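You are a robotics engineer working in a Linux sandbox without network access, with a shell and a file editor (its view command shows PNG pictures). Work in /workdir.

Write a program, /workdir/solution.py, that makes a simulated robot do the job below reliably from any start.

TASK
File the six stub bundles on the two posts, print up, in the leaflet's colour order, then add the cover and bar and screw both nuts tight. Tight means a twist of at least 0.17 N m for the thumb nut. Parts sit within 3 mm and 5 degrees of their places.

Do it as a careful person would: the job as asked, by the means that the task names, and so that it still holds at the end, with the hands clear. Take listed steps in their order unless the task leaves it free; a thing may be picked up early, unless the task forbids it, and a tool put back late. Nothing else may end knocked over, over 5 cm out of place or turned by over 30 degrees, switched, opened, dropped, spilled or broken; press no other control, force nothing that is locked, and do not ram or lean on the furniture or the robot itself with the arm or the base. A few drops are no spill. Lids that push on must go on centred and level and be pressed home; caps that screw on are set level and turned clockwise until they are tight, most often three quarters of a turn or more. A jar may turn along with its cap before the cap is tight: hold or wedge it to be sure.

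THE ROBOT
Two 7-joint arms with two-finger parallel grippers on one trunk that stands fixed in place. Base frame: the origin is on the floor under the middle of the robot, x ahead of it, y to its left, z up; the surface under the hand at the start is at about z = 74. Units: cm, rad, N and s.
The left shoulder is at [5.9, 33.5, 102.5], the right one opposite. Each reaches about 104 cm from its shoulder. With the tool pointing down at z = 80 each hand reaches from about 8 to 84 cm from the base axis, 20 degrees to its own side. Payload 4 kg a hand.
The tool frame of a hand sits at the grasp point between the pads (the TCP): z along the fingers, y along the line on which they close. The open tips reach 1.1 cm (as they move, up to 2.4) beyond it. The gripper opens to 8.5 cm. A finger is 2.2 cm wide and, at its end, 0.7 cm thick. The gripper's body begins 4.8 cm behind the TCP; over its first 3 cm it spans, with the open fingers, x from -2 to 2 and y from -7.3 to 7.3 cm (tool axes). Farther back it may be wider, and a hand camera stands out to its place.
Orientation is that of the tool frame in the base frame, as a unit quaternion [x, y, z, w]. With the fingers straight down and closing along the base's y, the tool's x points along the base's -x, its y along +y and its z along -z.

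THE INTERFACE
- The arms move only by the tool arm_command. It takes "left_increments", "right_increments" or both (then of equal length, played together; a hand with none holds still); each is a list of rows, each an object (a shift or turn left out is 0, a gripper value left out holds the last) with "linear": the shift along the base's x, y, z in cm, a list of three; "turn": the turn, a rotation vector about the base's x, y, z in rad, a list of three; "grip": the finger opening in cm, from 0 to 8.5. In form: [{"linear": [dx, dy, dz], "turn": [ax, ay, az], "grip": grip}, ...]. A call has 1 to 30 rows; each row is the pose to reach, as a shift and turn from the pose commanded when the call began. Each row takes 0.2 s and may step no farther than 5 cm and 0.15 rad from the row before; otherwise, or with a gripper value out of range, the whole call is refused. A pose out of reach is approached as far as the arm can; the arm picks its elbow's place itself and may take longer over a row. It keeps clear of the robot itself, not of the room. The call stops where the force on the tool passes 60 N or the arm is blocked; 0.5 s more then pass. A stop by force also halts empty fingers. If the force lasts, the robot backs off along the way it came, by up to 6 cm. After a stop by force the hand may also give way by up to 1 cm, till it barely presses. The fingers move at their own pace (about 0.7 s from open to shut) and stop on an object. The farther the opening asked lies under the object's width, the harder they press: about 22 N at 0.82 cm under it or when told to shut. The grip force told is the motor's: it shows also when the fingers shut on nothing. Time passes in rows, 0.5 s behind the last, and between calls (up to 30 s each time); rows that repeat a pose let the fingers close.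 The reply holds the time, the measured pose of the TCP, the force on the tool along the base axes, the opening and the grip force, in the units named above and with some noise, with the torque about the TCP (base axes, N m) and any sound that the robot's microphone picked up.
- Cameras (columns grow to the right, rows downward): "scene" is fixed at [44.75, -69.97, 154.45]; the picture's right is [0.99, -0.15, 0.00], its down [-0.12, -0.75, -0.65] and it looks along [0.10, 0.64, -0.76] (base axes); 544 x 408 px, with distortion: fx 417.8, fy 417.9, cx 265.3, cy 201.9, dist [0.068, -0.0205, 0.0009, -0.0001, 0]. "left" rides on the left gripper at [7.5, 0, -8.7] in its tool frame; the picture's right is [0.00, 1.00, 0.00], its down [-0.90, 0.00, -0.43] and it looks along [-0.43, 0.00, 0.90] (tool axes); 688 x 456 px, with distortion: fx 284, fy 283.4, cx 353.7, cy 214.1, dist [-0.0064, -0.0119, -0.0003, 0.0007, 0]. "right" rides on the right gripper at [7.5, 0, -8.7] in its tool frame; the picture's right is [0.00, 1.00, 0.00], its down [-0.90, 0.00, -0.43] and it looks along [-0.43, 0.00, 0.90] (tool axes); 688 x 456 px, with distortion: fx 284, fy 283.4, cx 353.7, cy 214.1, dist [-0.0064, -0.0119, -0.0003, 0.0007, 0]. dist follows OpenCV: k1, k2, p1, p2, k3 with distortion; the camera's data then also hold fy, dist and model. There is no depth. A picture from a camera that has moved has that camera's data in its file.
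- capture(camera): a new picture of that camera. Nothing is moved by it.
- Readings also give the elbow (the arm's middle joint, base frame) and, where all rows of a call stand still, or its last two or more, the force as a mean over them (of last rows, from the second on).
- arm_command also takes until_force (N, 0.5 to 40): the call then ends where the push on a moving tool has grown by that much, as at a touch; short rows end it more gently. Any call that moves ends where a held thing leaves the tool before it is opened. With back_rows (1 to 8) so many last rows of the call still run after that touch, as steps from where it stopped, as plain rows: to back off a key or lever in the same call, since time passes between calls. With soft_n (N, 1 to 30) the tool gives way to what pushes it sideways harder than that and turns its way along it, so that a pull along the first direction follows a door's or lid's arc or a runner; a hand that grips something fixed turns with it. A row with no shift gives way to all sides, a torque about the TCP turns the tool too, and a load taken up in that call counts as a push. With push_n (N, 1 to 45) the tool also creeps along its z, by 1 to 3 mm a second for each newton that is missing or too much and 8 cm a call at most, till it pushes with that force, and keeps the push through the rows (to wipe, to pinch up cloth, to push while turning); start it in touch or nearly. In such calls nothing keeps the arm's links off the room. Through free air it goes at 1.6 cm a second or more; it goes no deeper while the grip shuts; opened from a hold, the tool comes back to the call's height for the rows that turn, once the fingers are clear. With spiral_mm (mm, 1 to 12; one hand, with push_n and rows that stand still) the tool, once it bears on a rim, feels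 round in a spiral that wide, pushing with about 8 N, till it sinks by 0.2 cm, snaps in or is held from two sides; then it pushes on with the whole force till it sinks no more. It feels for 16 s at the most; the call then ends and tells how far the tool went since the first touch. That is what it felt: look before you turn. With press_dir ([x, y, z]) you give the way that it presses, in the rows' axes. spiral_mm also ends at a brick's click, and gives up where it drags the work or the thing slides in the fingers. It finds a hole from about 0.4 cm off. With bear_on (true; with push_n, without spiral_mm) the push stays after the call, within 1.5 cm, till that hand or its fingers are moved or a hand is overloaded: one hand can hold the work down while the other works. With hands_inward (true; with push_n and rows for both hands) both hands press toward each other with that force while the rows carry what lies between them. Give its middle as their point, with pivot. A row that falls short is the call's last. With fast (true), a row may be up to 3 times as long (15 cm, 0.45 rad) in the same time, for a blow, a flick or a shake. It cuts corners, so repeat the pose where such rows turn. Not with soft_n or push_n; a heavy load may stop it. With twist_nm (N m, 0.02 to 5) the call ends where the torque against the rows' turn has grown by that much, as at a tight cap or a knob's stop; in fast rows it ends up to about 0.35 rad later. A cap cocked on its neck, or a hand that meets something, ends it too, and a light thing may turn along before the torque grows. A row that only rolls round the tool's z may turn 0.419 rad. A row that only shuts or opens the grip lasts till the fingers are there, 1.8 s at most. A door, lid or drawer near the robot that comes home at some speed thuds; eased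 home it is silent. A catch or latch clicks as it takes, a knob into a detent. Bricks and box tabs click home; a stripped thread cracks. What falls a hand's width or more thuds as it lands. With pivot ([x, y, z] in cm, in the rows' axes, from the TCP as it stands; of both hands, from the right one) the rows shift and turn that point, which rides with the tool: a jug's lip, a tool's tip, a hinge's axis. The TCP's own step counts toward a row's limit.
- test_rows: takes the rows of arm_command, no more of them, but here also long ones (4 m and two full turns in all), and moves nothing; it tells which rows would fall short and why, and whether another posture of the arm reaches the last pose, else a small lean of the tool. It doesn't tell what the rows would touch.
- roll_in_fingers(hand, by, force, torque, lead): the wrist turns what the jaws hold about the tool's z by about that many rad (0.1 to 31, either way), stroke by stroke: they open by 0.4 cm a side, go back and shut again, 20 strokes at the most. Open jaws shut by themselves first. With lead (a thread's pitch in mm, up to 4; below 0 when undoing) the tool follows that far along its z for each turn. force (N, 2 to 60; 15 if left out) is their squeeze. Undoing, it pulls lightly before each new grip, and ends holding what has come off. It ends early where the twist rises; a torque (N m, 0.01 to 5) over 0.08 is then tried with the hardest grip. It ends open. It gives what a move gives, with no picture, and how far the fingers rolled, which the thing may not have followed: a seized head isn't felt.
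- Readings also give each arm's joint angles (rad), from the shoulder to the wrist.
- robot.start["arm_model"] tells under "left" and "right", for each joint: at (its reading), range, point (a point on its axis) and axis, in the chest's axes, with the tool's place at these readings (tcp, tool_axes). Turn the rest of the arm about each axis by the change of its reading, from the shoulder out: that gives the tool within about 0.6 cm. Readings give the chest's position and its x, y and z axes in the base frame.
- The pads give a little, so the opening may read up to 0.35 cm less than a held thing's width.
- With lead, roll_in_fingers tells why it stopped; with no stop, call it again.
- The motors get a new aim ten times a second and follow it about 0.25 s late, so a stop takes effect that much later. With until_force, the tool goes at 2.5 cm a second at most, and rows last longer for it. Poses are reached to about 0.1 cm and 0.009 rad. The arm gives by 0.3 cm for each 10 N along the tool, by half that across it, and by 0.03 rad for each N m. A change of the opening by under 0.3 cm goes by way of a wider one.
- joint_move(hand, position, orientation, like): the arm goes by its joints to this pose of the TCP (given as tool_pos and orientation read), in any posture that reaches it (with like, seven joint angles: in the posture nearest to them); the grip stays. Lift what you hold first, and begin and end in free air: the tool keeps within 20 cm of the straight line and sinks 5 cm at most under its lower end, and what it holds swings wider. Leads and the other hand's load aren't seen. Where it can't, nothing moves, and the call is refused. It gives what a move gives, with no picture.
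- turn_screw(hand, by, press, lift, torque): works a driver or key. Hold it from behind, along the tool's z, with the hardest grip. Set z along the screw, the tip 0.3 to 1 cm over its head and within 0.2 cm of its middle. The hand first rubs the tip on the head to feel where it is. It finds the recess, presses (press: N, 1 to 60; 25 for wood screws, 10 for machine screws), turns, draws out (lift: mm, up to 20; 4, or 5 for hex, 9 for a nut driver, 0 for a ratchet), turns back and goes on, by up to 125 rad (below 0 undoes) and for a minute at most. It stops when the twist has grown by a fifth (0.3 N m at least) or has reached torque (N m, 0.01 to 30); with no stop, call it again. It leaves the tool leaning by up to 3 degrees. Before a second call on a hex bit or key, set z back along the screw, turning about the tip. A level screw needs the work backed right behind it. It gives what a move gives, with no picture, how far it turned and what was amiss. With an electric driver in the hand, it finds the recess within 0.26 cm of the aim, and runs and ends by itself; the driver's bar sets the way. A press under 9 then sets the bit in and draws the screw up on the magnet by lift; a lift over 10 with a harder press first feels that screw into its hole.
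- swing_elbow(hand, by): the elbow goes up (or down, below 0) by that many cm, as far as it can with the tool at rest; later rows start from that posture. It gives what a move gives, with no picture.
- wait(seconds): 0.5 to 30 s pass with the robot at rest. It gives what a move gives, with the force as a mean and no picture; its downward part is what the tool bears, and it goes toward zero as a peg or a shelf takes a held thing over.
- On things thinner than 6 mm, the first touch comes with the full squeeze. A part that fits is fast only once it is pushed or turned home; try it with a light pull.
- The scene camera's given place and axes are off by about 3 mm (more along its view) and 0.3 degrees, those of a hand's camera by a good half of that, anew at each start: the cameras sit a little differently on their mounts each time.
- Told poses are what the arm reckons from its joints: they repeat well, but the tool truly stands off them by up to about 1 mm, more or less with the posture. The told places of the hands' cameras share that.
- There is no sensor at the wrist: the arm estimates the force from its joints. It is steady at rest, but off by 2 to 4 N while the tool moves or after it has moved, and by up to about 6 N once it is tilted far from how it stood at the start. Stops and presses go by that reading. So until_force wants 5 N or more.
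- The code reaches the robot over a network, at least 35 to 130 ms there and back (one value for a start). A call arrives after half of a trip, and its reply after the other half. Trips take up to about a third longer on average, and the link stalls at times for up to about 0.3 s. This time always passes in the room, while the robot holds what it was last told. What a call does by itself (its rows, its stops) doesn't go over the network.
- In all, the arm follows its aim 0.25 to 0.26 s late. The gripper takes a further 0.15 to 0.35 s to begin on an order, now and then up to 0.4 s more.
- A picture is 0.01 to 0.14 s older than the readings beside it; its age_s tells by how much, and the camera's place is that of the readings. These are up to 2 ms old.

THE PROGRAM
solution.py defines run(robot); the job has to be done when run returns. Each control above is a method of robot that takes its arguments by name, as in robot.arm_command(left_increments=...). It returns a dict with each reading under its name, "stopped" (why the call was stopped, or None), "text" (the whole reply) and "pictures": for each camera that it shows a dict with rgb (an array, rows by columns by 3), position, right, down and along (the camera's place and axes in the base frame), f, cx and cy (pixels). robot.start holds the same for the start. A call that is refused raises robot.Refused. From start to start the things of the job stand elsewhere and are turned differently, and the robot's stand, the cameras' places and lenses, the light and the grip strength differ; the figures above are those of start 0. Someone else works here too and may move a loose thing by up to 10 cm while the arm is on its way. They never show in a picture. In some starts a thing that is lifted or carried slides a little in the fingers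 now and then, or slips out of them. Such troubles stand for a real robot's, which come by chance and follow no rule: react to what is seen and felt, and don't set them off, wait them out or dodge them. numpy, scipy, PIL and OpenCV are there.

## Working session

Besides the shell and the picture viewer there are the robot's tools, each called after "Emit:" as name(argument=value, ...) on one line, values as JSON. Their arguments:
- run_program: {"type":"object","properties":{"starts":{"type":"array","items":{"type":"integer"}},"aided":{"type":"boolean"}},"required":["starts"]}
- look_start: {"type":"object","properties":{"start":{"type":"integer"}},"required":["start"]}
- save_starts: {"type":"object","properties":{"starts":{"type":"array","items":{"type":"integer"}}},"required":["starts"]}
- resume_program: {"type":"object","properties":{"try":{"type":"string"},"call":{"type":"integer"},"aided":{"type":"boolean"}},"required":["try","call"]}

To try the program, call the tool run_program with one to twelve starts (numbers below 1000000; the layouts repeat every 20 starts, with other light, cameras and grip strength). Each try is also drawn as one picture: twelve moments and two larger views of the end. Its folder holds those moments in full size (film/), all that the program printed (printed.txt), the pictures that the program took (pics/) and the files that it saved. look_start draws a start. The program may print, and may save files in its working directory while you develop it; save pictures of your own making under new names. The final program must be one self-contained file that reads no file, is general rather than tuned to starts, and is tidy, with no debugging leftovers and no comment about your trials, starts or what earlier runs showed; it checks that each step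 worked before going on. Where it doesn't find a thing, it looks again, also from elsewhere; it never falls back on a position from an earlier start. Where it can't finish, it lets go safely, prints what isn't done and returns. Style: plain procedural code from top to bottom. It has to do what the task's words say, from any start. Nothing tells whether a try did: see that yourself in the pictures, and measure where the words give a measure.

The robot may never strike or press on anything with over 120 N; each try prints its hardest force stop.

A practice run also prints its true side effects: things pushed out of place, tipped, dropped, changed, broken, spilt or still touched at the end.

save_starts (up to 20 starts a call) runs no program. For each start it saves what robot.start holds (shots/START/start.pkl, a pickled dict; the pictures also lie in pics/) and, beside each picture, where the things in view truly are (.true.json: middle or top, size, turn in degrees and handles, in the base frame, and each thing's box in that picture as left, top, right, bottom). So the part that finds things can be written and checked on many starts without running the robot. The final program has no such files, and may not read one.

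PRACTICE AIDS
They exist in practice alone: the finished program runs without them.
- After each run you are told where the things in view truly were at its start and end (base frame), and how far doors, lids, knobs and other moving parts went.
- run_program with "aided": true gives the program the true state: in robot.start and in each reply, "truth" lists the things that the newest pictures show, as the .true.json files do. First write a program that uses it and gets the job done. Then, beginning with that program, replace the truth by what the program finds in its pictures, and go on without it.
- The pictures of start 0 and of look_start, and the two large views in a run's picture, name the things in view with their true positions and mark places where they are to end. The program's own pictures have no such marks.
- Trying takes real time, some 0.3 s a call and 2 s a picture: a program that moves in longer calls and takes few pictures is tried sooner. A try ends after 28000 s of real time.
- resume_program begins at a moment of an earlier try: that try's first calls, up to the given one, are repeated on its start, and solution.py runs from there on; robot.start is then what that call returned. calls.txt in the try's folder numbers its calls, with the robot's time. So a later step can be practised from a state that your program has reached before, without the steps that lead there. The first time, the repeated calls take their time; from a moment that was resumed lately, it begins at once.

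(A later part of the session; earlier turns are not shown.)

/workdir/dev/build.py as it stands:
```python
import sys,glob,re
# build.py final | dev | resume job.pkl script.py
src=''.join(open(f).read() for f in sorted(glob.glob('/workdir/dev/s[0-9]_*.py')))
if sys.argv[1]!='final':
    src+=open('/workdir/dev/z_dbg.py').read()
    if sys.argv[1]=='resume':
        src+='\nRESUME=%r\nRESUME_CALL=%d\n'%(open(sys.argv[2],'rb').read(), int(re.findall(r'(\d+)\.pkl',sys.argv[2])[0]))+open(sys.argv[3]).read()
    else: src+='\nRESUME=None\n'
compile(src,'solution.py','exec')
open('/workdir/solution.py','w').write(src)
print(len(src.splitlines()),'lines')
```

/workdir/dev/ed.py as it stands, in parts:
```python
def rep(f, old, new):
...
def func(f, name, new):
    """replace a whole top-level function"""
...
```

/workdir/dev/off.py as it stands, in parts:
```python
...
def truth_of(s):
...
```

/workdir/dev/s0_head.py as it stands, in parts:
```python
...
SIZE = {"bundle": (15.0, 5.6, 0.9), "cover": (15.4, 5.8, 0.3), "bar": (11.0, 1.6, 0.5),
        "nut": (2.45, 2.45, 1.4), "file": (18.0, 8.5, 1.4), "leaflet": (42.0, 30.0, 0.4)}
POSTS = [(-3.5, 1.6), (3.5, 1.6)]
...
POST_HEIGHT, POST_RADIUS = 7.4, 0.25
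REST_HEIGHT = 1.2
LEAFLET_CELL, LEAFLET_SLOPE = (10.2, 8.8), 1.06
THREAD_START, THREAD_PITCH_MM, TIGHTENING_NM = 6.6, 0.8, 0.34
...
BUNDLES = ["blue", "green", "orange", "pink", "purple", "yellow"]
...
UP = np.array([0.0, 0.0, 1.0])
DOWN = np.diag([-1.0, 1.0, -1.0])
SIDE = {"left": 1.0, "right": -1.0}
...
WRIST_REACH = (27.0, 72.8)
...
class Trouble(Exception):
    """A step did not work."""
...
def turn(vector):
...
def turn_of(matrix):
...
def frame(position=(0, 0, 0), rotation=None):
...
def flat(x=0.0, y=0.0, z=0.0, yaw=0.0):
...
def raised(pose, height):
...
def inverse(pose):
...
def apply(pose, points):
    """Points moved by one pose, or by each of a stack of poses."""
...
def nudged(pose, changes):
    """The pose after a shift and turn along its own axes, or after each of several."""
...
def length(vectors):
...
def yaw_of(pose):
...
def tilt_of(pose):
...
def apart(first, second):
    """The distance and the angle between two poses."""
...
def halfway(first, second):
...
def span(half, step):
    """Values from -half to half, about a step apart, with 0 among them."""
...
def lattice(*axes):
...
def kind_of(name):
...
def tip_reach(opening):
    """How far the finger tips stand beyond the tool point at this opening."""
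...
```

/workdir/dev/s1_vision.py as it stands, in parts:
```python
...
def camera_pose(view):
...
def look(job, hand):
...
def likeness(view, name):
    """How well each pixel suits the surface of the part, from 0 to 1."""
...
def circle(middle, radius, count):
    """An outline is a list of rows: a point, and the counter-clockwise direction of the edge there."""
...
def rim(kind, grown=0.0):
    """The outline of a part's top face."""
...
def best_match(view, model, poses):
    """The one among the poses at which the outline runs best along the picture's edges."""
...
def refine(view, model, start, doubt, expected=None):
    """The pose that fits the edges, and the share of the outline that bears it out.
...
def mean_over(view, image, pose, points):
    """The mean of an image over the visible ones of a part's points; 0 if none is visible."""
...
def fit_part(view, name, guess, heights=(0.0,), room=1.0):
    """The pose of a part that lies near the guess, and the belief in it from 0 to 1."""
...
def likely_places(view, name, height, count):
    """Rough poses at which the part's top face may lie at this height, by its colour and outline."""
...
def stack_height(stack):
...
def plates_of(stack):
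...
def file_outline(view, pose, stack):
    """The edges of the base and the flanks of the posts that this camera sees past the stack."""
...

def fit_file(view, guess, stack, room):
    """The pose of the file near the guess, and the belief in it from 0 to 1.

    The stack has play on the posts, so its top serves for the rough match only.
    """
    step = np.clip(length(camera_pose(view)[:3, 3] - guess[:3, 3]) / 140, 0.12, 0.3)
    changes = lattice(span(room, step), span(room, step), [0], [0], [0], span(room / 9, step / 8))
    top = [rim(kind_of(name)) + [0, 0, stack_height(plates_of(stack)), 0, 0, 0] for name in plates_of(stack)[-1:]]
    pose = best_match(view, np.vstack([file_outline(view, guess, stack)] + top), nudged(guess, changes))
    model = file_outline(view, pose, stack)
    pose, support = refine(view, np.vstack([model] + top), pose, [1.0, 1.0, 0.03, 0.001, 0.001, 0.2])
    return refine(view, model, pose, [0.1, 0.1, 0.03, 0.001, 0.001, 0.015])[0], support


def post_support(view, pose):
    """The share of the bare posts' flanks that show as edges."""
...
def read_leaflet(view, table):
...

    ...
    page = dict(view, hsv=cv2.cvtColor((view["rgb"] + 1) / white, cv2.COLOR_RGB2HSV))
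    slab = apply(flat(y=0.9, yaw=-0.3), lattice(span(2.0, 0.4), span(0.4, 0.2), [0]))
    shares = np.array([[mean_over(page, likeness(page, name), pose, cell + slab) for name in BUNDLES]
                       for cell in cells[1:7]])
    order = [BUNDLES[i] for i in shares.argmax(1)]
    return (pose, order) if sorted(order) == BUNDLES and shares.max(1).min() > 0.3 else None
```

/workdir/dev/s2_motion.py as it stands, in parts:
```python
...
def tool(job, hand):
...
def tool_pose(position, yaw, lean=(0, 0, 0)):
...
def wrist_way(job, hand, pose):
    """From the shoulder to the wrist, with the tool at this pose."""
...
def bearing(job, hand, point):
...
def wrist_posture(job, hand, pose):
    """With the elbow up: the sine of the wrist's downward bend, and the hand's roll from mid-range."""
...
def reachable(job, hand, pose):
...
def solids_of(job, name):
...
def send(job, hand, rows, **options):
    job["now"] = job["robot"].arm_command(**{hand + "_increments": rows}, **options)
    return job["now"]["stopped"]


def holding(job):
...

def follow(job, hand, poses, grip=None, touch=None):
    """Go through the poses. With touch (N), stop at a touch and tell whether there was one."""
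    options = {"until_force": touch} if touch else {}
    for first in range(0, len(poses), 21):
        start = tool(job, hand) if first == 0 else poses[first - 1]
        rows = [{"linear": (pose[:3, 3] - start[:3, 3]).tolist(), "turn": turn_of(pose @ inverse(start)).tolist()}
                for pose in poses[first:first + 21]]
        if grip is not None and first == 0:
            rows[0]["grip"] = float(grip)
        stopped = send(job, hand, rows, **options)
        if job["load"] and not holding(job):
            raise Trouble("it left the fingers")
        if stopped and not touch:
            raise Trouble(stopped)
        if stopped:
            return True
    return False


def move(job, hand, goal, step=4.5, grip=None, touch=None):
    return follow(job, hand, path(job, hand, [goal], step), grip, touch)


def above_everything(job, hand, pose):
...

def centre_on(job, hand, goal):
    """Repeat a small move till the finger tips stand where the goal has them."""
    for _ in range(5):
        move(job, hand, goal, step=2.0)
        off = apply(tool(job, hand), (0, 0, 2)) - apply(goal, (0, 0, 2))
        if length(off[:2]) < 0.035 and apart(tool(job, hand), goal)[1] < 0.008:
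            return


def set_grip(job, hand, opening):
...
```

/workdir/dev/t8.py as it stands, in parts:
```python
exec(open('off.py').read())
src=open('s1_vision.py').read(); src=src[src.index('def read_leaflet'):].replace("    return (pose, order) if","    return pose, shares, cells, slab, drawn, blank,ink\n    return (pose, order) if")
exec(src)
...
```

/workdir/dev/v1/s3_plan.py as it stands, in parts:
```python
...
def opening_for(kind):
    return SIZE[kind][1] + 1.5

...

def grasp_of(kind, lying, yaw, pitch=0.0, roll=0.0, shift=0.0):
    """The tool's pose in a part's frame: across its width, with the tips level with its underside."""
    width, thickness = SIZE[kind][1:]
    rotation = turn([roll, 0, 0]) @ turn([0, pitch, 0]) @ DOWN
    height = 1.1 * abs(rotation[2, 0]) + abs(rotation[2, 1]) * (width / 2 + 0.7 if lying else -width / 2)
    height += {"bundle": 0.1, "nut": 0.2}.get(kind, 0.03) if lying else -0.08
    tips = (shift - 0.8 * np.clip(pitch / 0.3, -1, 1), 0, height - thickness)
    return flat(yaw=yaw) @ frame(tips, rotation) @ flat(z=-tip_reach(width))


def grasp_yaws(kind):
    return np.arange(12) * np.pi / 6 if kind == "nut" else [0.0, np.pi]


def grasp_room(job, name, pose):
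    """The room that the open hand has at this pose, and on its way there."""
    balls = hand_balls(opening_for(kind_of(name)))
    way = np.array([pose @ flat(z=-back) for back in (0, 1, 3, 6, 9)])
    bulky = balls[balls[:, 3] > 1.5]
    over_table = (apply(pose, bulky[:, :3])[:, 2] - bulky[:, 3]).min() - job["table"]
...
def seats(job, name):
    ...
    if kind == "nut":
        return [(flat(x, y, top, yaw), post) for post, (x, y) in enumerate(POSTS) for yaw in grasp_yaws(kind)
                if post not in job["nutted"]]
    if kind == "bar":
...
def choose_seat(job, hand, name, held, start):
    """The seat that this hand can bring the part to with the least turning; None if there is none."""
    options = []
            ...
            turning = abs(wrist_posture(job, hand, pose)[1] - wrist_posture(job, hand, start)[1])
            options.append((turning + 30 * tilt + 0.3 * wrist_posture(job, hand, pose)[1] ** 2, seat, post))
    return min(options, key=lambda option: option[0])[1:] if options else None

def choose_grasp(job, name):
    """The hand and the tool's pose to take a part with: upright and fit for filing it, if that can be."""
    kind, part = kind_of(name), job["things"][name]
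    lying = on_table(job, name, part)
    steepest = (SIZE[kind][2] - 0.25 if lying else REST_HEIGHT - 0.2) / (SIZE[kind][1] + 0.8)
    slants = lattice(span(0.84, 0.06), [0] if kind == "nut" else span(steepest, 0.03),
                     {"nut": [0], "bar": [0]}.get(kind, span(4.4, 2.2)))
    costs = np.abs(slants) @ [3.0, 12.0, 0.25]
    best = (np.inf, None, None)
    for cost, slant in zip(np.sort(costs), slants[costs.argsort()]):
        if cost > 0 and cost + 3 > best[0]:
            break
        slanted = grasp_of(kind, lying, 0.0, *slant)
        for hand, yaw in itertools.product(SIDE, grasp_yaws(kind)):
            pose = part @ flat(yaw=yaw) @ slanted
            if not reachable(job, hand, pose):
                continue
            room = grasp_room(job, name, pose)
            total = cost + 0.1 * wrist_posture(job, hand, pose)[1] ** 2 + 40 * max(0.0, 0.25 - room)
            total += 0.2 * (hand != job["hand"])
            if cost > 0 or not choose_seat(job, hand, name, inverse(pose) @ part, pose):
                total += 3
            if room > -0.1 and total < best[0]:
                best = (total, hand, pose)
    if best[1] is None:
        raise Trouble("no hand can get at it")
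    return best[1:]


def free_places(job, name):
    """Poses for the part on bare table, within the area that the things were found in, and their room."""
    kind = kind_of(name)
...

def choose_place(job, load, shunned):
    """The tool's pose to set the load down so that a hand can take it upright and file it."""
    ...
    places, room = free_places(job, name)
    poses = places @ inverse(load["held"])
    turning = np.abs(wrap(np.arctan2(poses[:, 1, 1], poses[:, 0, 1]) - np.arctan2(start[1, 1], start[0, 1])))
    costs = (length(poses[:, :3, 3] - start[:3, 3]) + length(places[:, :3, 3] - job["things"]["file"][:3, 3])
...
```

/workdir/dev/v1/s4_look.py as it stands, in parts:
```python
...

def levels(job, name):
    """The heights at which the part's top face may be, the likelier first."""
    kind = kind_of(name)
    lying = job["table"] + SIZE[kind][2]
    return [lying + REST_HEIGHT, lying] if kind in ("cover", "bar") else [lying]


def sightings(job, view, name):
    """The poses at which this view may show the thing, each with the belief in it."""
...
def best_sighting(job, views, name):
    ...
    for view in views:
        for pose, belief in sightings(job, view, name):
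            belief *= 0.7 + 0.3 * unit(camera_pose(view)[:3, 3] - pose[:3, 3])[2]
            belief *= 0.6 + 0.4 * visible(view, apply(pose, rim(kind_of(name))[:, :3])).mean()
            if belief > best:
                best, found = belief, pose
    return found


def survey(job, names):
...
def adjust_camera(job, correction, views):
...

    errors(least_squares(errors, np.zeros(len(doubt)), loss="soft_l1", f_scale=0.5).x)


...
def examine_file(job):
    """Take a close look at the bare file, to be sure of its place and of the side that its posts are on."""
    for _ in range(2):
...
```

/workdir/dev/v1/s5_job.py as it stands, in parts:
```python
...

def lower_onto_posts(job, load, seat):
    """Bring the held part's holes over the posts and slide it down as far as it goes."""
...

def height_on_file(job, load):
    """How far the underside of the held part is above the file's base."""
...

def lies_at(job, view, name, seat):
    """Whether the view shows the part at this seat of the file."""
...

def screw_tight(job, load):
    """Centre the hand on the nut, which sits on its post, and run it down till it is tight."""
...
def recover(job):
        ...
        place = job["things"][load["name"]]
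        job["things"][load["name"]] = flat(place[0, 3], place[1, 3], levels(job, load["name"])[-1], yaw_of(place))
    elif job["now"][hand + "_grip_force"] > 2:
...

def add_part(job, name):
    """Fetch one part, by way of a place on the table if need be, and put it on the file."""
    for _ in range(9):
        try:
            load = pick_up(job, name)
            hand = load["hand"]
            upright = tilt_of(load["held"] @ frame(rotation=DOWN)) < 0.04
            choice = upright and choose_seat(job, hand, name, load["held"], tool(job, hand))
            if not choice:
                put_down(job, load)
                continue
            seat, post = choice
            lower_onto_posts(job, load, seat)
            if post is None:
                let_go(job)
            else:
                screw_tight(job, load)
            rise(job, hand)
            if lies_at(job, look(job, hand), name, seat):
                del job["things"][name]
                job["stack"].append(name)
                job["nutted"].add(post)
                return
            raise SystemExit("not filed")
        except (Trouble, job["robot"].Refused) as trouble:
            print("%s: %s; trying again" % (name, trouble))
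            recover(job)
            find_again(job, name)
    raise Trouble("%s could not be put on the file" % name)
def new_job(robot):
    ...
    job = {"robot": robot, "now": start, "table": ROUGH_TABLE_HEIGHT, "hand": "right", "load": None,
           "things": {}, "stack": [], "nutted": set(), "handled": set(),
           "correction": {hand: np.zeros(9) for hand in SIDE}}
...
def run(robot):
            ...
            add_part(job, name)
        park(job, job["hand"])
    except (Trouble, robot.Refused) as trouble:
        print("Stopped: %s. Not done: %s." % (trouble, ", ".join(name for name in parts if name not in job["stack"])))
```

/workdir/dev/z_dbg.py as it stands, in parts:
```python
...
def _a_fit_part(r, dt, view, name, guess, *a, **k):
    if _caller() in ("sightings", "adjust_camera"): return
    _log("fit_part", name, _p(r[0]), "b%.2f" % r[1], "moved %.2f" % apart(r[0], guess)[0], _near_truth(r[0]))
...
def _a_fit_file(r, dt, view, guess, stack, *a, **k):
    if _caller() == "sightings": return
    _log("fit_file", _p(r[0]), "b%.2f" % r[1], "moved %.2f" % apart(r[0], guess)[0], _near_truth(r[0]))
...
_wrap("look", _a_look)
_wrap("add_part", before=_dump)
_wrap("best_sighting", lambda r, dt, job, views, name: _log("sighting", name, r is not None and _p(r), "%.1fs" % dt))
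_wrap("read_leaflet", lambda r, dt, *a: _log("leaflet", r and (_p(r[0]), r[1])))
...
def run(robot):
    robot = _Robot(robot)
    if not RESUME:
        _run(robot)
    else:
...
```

```bash
cd /workdir/dev && python - <<'E'
from ed import *
rep('s0_head.py','(10.2, 8.8), 1.06','(10.2, 8.8), np.radians(60)')
f='s1_vision.py'
rep(f,'''    slab = apply(flat(y=0.9, yaw=-0.3), lattice(span(2.0, 0.4), span(0.4, 0.2), [0]))
    shares = np.array([[mean_over(page, likeness(page, name), pose, cell + slab) for name in BUNDLES]
                       for cell in cells[1:7]])
''','''    slab = lattice(span(2.0, 0.4), span(0.4, 0.2), [0])
    slabs = [cell + apply(flat(y=0.25 + 0.18 * step, yaw=-0.3), slab) for step, cell in enumerate(cells[1:7])]
    shares = np.array([[mean_over(page, likeness(page, name), pose, points) for name in BUNDLES] for points in slabs])
''')
func(f,'fit_file','''
def fit_file(view, guess, stack, room):
    """The pose of the file near the guess, and the belief in it from 0 to 1.

    The stack has play on the posts, so its top is left out of the last, fine fit.
    """
    top = [rim(kind_of(name)) + [0, 0, stack_height(plates_of(stack)), 0, 0, 0] for name in plates_of(stack)[-1:]]
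    model = np.vstack([file_outline(view, guess, stack)] + top)
    step = np.clip(length(camera_pose(view)[:3, 3] - guess[:3, 3]) / 140, 0.12, 0.3)
    changes = lattice(span(room, step), span(room, step), [0], [0], [0], span(room / 9, step / 8))
    pose, support = max((refine(view, model, start, [1.0, 1.0, 0.05, 0.001, 0.001, 0.2])
                         for start in (guess, best_match(view, model, nudged(guess, changes)))), key=lambda fit: fit[1])
    return refine(view, file_outline(view, pose, stack), pose, [0.1, 0.1, 0.03, 0.001, 0.001, 0.015])[0], support
''')

f='s2_motion.py'
func(f,'follow','''
def follow(job, hand, poses, grip=None, touch=None):
    """Go through the poses. With touch (N), stop at a touch and tell whether there was one."""
    options = {"until_force": touch} if touch else {}
    for first in range(0, len(poses), 21):
        aim, piece = job["aim"][hand], poses[first:first + 21]
        rows = [{"linear": (pose[:3, 3] - aim[:3, 3]).tolist(), "turn": turn_of(pose @ inverse(aim)).tolist()}
                for pose in piece]
        if grip is not None and first == 0:
            rows[0]["grip"] = float(grip)
        stopped = send(job, hand, rows, **options)
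        # Rows count from the commanded pose, which is known only through what was asked and what is measured.
        reached = tool(job, hand)
        distance, angle = apart(piece[-1], reached)
        job["aim"][hand] = reached if stopped or distance > 0.4 or angle > 0.02 else halfway(piece[-1], reached)
        if job["load"] and not holding(job):
            raise Trouble("it left the fingers")
        if stopped and not touch:
            raise Trouble(stopped)
        if stopped:
            return True
    return False
''')
func(f,'centre_on','''
def centre_on(job, hand, goal):
    """Repeat a small move till the finger tips stand where the goal has them."""
    for _ in range(3):
        follow(job, hand, path(job, hand, [goal], 2.0) + [goal])
        off = apply(tool(job, hand), (0, 0, 2)) - apply(goal, (0, 0, 2))
        if length(off[:2]) < 0.05 and apart(tool(job, hand), goal)[1] < 0.008:
            return
''')

f='s3_plan.py'
rep(f,'return SIZE[kind][1] + 1.5','return SIZE[kind][1] + 1.3')
func(f,'grasp_of','''
def grasp_of(kind, lying, yaw, pitch=0.0, roll=0.0, shift=0.0):
    """The tool's pose in a part's frame: across its width, with the tips about level with its underside."""
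    width, thickness = SIZE[kind][1:]
    sine, cosine = abs(np.sin(roll)), np.cos(roll)
    if lying:
        depth = (thickness / 2 - sine * (width / 2 + 0.7) - {"bundle": 0.05, "nut": 0.15}.get(kind, 0.02)) / cosine
    else:
        far_corner = (sine * width - cosine * thickness) / 2
        depth = max(far_corner + 0.38, -far_corner - 0.05)
    tips = frame((shift - 0.8 * np.clip(pitch / 0.3, -1, 1), 0, 1.1 * abs(np.sin(pitch)) - depth), turn([0, pitch, 0]) @ DOWN)
    return flat(z=-thickness / 2, yaw=yaw) @ frame(rotation=turn([roll, 0, 0])) @ tips @ flat(z=-tip_reach(width))


def held_squarely(kind, held):
    """Whether a part that sits so in the fingers can be slid down the posts."""
    slant = held @ frame(rotation=DOWN)
    return tilt_of(slant) < 0.08 and abs(slant[1, 2]) * SIZE[kind][1] < 0.15 and abs(held[0, 3]) < 0.9
''')
rep(f,'''    """The seat that this hand can bring the part to with the least turning; None if there is none."""''','''    """The seat that this hand can best bring the part to, its post, and the tilt that it takes; or None."""''')
rep(f,'''options.append((turning + 30 * tilt + 0.3 * wrist_posture(job, hand, pose)[1] ** 2, seat, post))''','''options.append((turning + 100 * tilt + 0.3 * wrist_posture(job, hand, pose)[1] ** 2, seat, post, tilt))''')
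func(f,'choose_grasp','''
def choose_grasp(job, name):
    """The hand and the tool's pose to take a part with: square and fit for filing it, if that can be."""
    kind, part = kind_of(name), job["things"][name]
    width, thickness = SIZE[kind][1:]
    lying = on_table(job, name, part)
    steepest = (thickness - 0.25) / (width + 0.8) if lying else (REST_HEIGHT + thickness - 0.35) / (width + 1.3)
    slants = lattice(span(0.84, 0.06), [0] if kind == "nut" else span(steepest, 0.03),
                     [0] if kind in ("nut", "bar") else span(4.4, 2.2))
    costs = np.abs(slants) @ [3.0, 2 * width, 0.25] + 2 * slants[:, 0] ** 2 + 4 * slants[:, 1] ** 2
    best = (np.inf, None, None)
    for cost, slant in zip(np.sort(costs), slants[costs.argsort()]):
        slanted = grasp_of(kind, lying, 0.0, *slant)
        square = held_squarely(kind, inverse(slanted))
        if cost + 3 * (not square) > best[0]:
            continue
        for hand, yaw in itertools.product(SIDE, grasp_yaws(kind)):
            pose = part @ flat(yaw=yaw) @ slanted
            if not reachable(job, hand, pose):
                continue
            room = grasp_room(job, name, pose)
            total = cost + 0.1 * wrist_posture(job, hand, pose)[1] ** 2 + 40 * max(0.0, 0.25 - room)
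            total += 0.2 * (hand != job["hand"])
            if room > -0.1 and total < best[0]:
                choice = square and choose_seat(job, hand, name, inverse(pose) @ part, pose)
                total += min(2.5, 100 * choice[2]) if choice else 3
                best = min(best, (total, hand, pose), key=lambda option: option[0])
    if best[1] is None:
        raise Trouble("no hand can get at it")
    return best[1:]
''')
rep(f,'''    poses = places @ inverse(load["held"])
''','''    poses = places @ inverse(without_roll(load["held"]))
''')
rep(f,'''def choose_place(job, load, shunned):''','''def without_roll(held):
    """How the part would sit if its sides lay flat on the pads."""
    return held @ frame(rotation=turn([np.arctan(held[1, 2] / held[1, 1]), 0, 0]))


def choose_place(job, load, shunned):''')

f='s4_look.py'
func(f,'levels','''
def levels(job, name):
    """The heights at which the part's top face may be: on the table, and for some on their rest."""
    lying = job["table"] + SIZE[kind_of(name)][2]
    return [lying, lying + REST_HEIGHT] if name in ("cover", "bar") else [lying]
''')
func(f,'sightings','''
def file_sightings(job, view):
    """The poses at which this view may show the file, each with the belief in it."""
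    plates = plates_of(job["stack"])
    pile = stack_height(plates)
    for top in likely_places(view, plates[-1] if plates else "file", levels(job, "file")[0] + pile, 3):
        for guess in (top @ flat(z=-pile), top @ flat(z=-pile, yaw=np.pi)):
            pose, support = fit_file(view, guess, job["stack"], 1.0)
            if not plates:
                yield pose, support * min(1.0, 0.4 + post_support(view, pose))
            elif apart(pose, job["things"]["file"])[1] < np.pi / 2:
                yield pose, support


def part_sightings(job, view, name):
    """The poses at which this view may show the part, each with the belief in it."""
    twins = [pose for other, pose in job["things"].items() if other != name and kind_of(other) == kind_of(name) == "nut"]
    for height in levels(job, name)[::-1]:
        for guess in likely_places(view, name, height, {"nut": 4, "bar": 6}.get(kind_of(name), 1)):
            if all(apart(guess, twin)[0] > 2.0 for twin in twins):
                yield fit_part(view, name, guess)
''')
rep(f,'''        for pose, belief in sightings(job, view, name):
''','''        for pose, belief in file_sightings(job, view) if name == "file" else part_sightings(job, view, name):
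''')
rep(f,'''                best, found = belief, pose
''','''                best, found = belief, pose
        if best > 0.9:
            break
''')
rep(f,'''    errors(least_squares(errors, np.zeros(len(doubt)), loss="soft_l1", f_scale=0.5).x)
''','''    rough = least_squares(errors, np.zeros(len(doubt)), loss="soft_l1", f_scale=0.5).x
    errors(least_squares(errors, rough, loss="cauchy", f_scale=0.8).x)
''')
rep(f,'''    """Take a close look at the bare file, to be sure of its place and of the side that its posts are on."""''','''    """Take a close look at the file, to be sure of its place and of the side that its posts are on."""''')

f='s5_job.py'
func(f,'lower_onto_posts','''
def sight_file(job, view):
    """Refresh the file's pose from a near view; tells whether it showed where it was expected."""
    file, belief = fit_file(view, job["things"]["file"], job["stack"], 0.7)
    if belief > 0.55:
        job["things"]["file"] = flat(*file[:2, 3], levels(job, "file")[0], yaw_of(file))
    return belief > 0.55


def look_beside_load(job, load, seat, number):
    """From one side of the file or the other, measure the held part and the posts in one picture."""
    hand, kind = load["hand"], kind_of(load["name"])
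    over = over_posts(job, hand, load["name"], load["held"], seat, 1.5)
    middle = apply(inverse(over), job["things"]["file"][:3, 3])
    back, aside = {"nut": (8.0, 4.0), "bar": (4.0, 8.0)}.get(kind, (2.0, 11.0))
    sides = [over @ flat(middle[0] - back, middle[1] + side * aside) for side in (-1, 1)]
    sides.sort(key=lambda pose: apply(inverse(job["things"]["file"]), pose[:3, 3])[1]
               + 20 * max(0.0, length(wrist_way(job, hand, pose)) - WRIST_REACH[1]))
    sides = [above_everything(job, hand, within_reach(job, hand, pose)) for pose in sides]
    sides = [pose for pose in sides if reachable(job, hand, pose)
             and clearance(solids_of(job, "leaflet"), hand_balls(6.0, load), pose) > 1.5] or [over]
    travel(job, hand, sides[number % len(sides)])
    view = look(job, hand)
    fit_load(view, load)
    if not held_squarely(kind, load["held"]):
        raise Trouble("it slid in the fingers")
    return sight_file(job, view)


def height_on_file(job, load):
    """How far the underside of the held part is above the file's base."""
    part = tool(job, load["hand"]) @ load["held"]
    return part[2, 3] - SIZE[kind_of(load["name"])][2] - job["things"]["file"][2, 3]


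def find_posts(job, load, seat):
    """Lower the held part till the posts enter its holes, trying round about if they don't; gives the aim."""
    hand, name = load["hand"], load["name"]
    near, far = circle((0, 0), 0.12, 6)[:, :2], circle((0, 0), 0.23, 8)[:, :2]
    unseen = 0
    for number, offsets in enumerate((near[::2], near[1::2], far[::2], far[1::2])):
        if not look_beside_load(job, load, seat, number):
            unseen += 1
            if unseen == 2:
                raise Trouble("the file is not where it was")
            continue
        move(job, hand, over_posts(job, hand, name, load["held"], seat, 1.5))
        for x, y in [(0.0, 0.0), *offsets]:
            aim = flat(x, y) @ seat
            centre_on(job, hand, over_posts(job, hand, name, load["held"], aim, 0.3))
            move(job, hand, over_posts(job, hand, name, load["held"], aim, -0.7), step=0.14, touch=6.0)
            if height_on_file(job, load) < POST_HEIGHT - 0.45:
                return aim
        move(job, hand, over_posts(job, hand, name, load["held"], aim, 1.5), step=1.0)
    raise Trouble("its holes did not find the posts")


def slide_down(job, load, aim):
    """Slide the held part down the posts till it rests, easing it sideways where it catches."""
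    hand, name = load["hand"], load["name"]
    floor = aim[2, 3] - SIZE[kind_of(name)][2]
    tries = [(0.0, 0.0, 8.0), (0.0, 0.0, 12.0)] + [(x, y, 14.0) for x, y in circle((0, 0), 0.08, 5)[:, :2]]
    for x, y, force in tries:
        goal = over_posts(job, hand, name, load["held"], flat(x, y) @ aim, floor - POST_HEIGHT - 0.3)
        move(job, hand, goal, step=0.4, touch=force)
        if height_on_file(job, load) < floor + 0.1:
            return
    if height_on_file(job, load) > floor + 0.3:
        raise Trouble("it jammed on the posts")
''')
s=open(f).read(); i=s.rindex('def height_on_file'); j=s.index('def lies_at'); open(f,'w').write(s[:i]+s[j:])
rep('s3_plan.py','''        return [(flat(x, y, top, yaw), post) for post, (x, y) in enumerate(POSTS) for yaw in grasp_yaws(kind)
                if post not in job["nutted"]]''','''        return [(flat(x, y, THREAD_START + SIZE[kind][2], yaw), post) for post, (x, y) in enumerate(POSTS)
                for yaw in grasp_yaws(kind) if post not in job["nutted"]]''')
func(f,'screw_tight','''
def screw_tight(job, post):
    """Turn the nut on this post till it is tight, and feel that it has come down on the bar."""
    top = stack_height(job["stack"]) + SIZE["nut"][2]
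    point = apply(job["things"]["file"], (*POSTS[post], top))
    hand = min(SIDE, key=lambda side: max(70, length((point - job["shoulder"][side])[:2])) + 0.5 * (side != job["hand"]))
    take_over(job, hand)
    for _ in range(4):
        yaw = bearing(job, hand, point) + np.pi
        travel(job, hand, within_reach(job, hand, tool_pose(point + 6 * UP, yaw)), grip=6.0)
        if not sight_file(job, look(job, hand)):
            examine_file(job)
            take_over(job, hand)
        point = apply(job["things"]["file"], (*POSTS[post], top))
        grasp = within_reach(job, hand, flat(*point, yaw) @ raised(grasp_of("nut", True, 0.0), 0.15))
        travel(job, hand, raised(grasp, 2.5), grip=opening_for("nut"))
        centre_on(job, hand, raised(grasp, 0.0 if post in job["tight"] else 0.45))
        for _ in range(4):
            job["now"] = job["robot"].roll_in_fingers(hand=hand, by=31.0, lead=THREAD_PITCH_MM, torque=TIGHTENING_NM)
            job["aim"][hand] = tool(job, hand)
            if job["now"]["stopped"] or job["aim"][hand][2, 3] < grasp[2, 3] - 0.15:
                break
        twisted = "twist" in (job["now"]["stopped"] or "")
        move(job, hand, raised(grasp, 2.2))
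        set_grip(job, hand, 1.0)
        move(job, hand, raised(grasp, 0.6), step=0.2, touch=7.0)
        down = tool(job, hand)[2, 3] - tip_reach(1.0) < point[2] + 0.15
        rise(job, hand)
        if twisted and down:
            job["tight"].add(post)
            return
    raise Trouble("a nut did not come tight")
''')
func(f,'add_part','''
def add_part(job, name):
    """Fetch one part, by way of a place on the table if need be, and put it on the file."""
    for _ in range(12):
        try:
            load = pick_up(job, name)
            hand = load["hand"]
            choice = held_squarely(kind_of(name), load["held"]) and choose_seat(job, hand, name, load["held"], tool(job, hand))
            if not choice:
                put_down(job, load)
                continue
            seat, post, _ = choice
            slide_down(job, load, find_posts(job, load, seat))
            let_go(job)
            rise(job, hand)
            if not lies_at(job, look(job, hand), name, seat):
                raise Trouble("it does not lie on the file")
            del job["things"][name]
            job["stack"].append(name)
            job["nutted"].add(post)
            return
        except (Trouble, job["robot"].Refused) as trouble:
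            print("%s: %s; trying again" % (name, trouble))
            recover(job)
            examine_file(job)
            find_again(job, name)
    raise Trouble("%s could not be put on the file" % name)
''')
rep(f,'levels(job, load["name"])[-1]','levels(job, load["name"])[0]')
rep(f,'"nutted": set(), "handled": set(),','"nutted": set(), "tight": set(), "handled": set(),')
rep(f,'''    return job
''','''    job["aim"] = {hand: tool(job, hand) for hand in SIDE}
    return job
''')
rep(f,'''        park(job, job["hand"])
''','''        for post in (0, 1, 0, 1):
            screw_tight(job, post)
        park(job, job["hand"])
''')
f='z_dbg.py'
rep(f,'("sightings", "adjust_camera")','("part_sightings", "adjust_camera")')
rep(f,'== "sightings"','== "file_sightings"')
rep(f,'''    robot = _Robot(robot)
''','''    robot = _Robot(robot)
    if SKIP: globals()["screw_tight"] = lambda job, post: None
''')
rep(f,'''_wrap("add_part", before=_dump)''','''_wrap("add_part", before=_dump)
_wrap("screw_tight", before=_dump)''')
rep('build.py',"""    if sys.argv[1]=='resume':""","""    src+='\\nSKIP=%r\\n'%(sys.argv[1]=='skip')
    if sys.argv[1]=='resume':""")
E
cat > t4.py <<'E'
exec(open('off.py').read())
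class R: pass
LF={0:(92,-13.8,-87),1:(92.1,-7.4,-90),2:(97.3,-13.2,-91),3:(91.5,-7.9,-94),4:(90.9,-14.7,-88),5:(96.7,-15.3,-89),6:(92,-12.8,-79),7:(89.4,-12.6,-79),8:(89.8,-19.6,-96),9:(95.5,-26.5,-88),10:(93,-13,-89),11:(92.7,-20.9,-87),12:(88,-19.9,-101),13:(90,-12,-88),14:(99.1,-13.2,-90),15:(93.9,-8,-89),16:(93,-6.3,-93),17:(89.9,-4.6,-88),18:(91.5,-38.7,-84),19:(92.3,-21.7,-89)}
for s in (map(int,sys.argv[1:]) if sys.argv[1:] else range(20)):
    R.start=pickle.load(open(f'../shots/{s}/start.pkl','rb')); job=new_job(R); k=0
    for n,p in truth_of(s):
        if n=='nut': n=['first nut','second nut'][k]; k+=1
        if n not in('rest','leaflet'): note(job,n,p)
    parts=['blue','yellow','orange','green','pink','purple','cover','bar','first nut','second nut']
    corners = np.vstack([apply(job["things"][name], rim(kind_of(name))[:, :3]) for name in ["file"] + parts])
    job["area"] = cv2.convexHull(corners[:, :2].astype(np.float32))
    out=[]
    job['things']['leaflet']=flat(LF[s][0],LF[s][1],87.3,np.radians(LF[s][2]))@frame(rotation=turn([LEAFLET_SLOPE,0,0])); t1=time.time()
    for n in parts:
        o=n[:3]+':'
        try:
          for it in range(3):
            h,g=choose_grasp(job,n); job['hand']=h; held=inverse(g)@job['things'][n]
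            job['now']=dict(job['now']); job['now'][h+'_tool_pos']=g[:3,3]; job['now'][h+'_orientation']=Rotation.from_matrix(g[:3,:3]).as_quat()
            o+=h[0].upper()
            up=held_squarely(kind_of(n),held)
            if g[2,2]>-0.9999 or abs(held[0,3])>0.5: o+='(p%d r%d s%d)'%(np.degrees(np.arcsin(g[2,0])),np.degrees(np.arcsin(g[2,1])),inverse(held)[0,3])
            rm=grasp_room(job,n,g)
            if rm<0.25: o+='!%.1f'%rm
            c=up and choose_seat(job,h,n,held,g)
            if c:
                if c[2]>0.002: o+='~%.1f'%np.degrees(c[2])
                job['nutted'].add(c[1]); break
            p=choose_place(job,{'hand':h,'name':n,'held':held},[]); note(job,n,p@without_roll(held))
          else: o+='LOOP'
        except Trouble as e: o+='FAIL '+str(e)
        del job['things'][n]; job['stack'].append(n); out.append(o)
    print(s,' '.join(out),'%.0fs'%(time.time()-t1))
E
cat > t4.sh <<'E'
(python t4.py 0 1 2 3 4 5 6 7 8 9 > ../tmp/t4a.txt 2>&1 &  python t4.py 10 11 12 13 14 15 16 17 18 19 > ../tmp/t4b.txt 2>&1; wait); cat ../tmp/t4a.txt ../tmp/t4b.txt
E
sh t4.sh
```

```text
0 blu:R yel:R(p3 r0 s0) ora:R gre:L pin:L pur:R cov:L(p3 r0 s0) bar:L(p0 r13 s0)L fir:L(p6 r0 s0)L sec:L 1s
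1 blu:R(p-6 r0 s0)R yel:R ora:R gre:LR pin:R pur:R cov:LR bar:L(p0 r-5 s0)R fir:R sec:R(p-3 r0 s0) 4s
2 blu:RR yel:LR ora:R gre:LR pin:R pur:R cov:L(p3 r-5 s0)R bar:L(p0 r-20 s0)R fir:R sec:R 4s
3 blu:R yel:L ora:R gre:L pin:L pur:L cov:L bar:L fir:L sec:R 1s
4 blu:R yel:R ora:R gre:R pin:R pur:R cov:LR bar:L(p0 r-10 s0)R fir:R sec:R 2s
5 blu:R yel:LR ora:R gre:LR pin:R pur:R cov:LR bar:L(p0 r-11 s0)R fir:R sec:R(p3 r0 s0) 4s
6 blu:R yel:R ora:R gre:L pin:L pur:R cov:L bar:L(p3 r-6 s0)L fir:L sec:L 1s
7 blu:R yel:R ora:R gre:L pin:L pur:L cov:L bar:L(p0 r-3 s0) fir:L sec:R 1s
8 blu:R yel:R ora:R(p-3 r0 s0) gre:R pin:R pur:R cov:L(p-3 r0 s0)~0.5 bar:L(p0 r10 s0)R fir:R(p6 r0 s0)R sec:R 1s
9 blu:R yel:R ora:R gre:LR pin:R pur:R cov:R(p34 r0 s0)R bar:L(p0 r26 s0)R fir:R sec:R 4s
10 blu:R yel:LR ora:R gre:LR pin:R pur:R cov:LR bar:L(p0 r-5 s0)R fir:L(p6 r0 s0)R sec:R(p3 r0 s0) 5s
11 blu:R yel:R ora:R gre:L(p3 r0 s0)R pin:LR pur:R cov:LR bar:L(p0 r-11 s0)R fir:R sec:R 3s
12 blu:R yel:R ora:R gre:L(p3 r0 s0)L pin:L pur:L cov:L bar:L(p0 r-6 s0)L fir:R sec:R 2s
13 blu:R yel:L ora:R gre:L pin:L pur:L cov:L bar:L(p0 r-5 s0)L fir:L(p3 r0 s0) sec:R 1s
14 blu:R yel:R(p30 r5 s2)L ora:R gre:L pin:L pur:R cov:L bar:L fir:R sec:R 2s
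15 blu:L yel:L ora:RL gre:L pin:L pur:L cov:L bar:L(p0 r6 s0)L fir:L sec:RL(p-3 r0 s0) 4s
16 blu:R yel:R ora:R gre:L pin:L pur:R cov:L bar:L(p0 r-1 s0) fir:R sec:R 1s
17 blu:R yel:L ora:L gre:L pin:L pur:L cov:L bar:L(p0 r-3 s0) fir:R sec:L 1s
18 blu:R yel:R ora:R gre:R pin:R pur:R cov:R(p17 r0 s0)R bar:R(p3 r21 s0)!0.2R fir:R sec:R 2s
19 blu:R yel:L(p17 r0 s0)L ora:R gre:L pin:R(p0 r5 s0)R pur:R cov:L bar:L fir:L sec:R 2s
```

```bash
cd /workdir/dev && python build.py skip && cat > show.sh <<'E'
# show.sh RUN : compact log
grep -v '^    \. ' /workdir/runs/$1*/printed.txt | grep -v -E 'fit_load|fit_file|fit_part| grasp |sighting|=====' | cut -c1-200
echo "pokes:" $(awk '/add_part/{if(n!="")printf "%s:%d ",n,c; n=$5;c=0} /find_posts [lr] .*stopped/{c++} END{print n":"c}' /workdir/runs/$1*/printed.txt)
echo "slides:" $(awk '/add_part/{if(n!="")printf "%s:%d ",n,c; n=$5;c=0} /slide_down [lr] /{c++} END{print n":"c}' /workdir/runs/$1*/printed.txt)
E
```

```text
1446 lines
```

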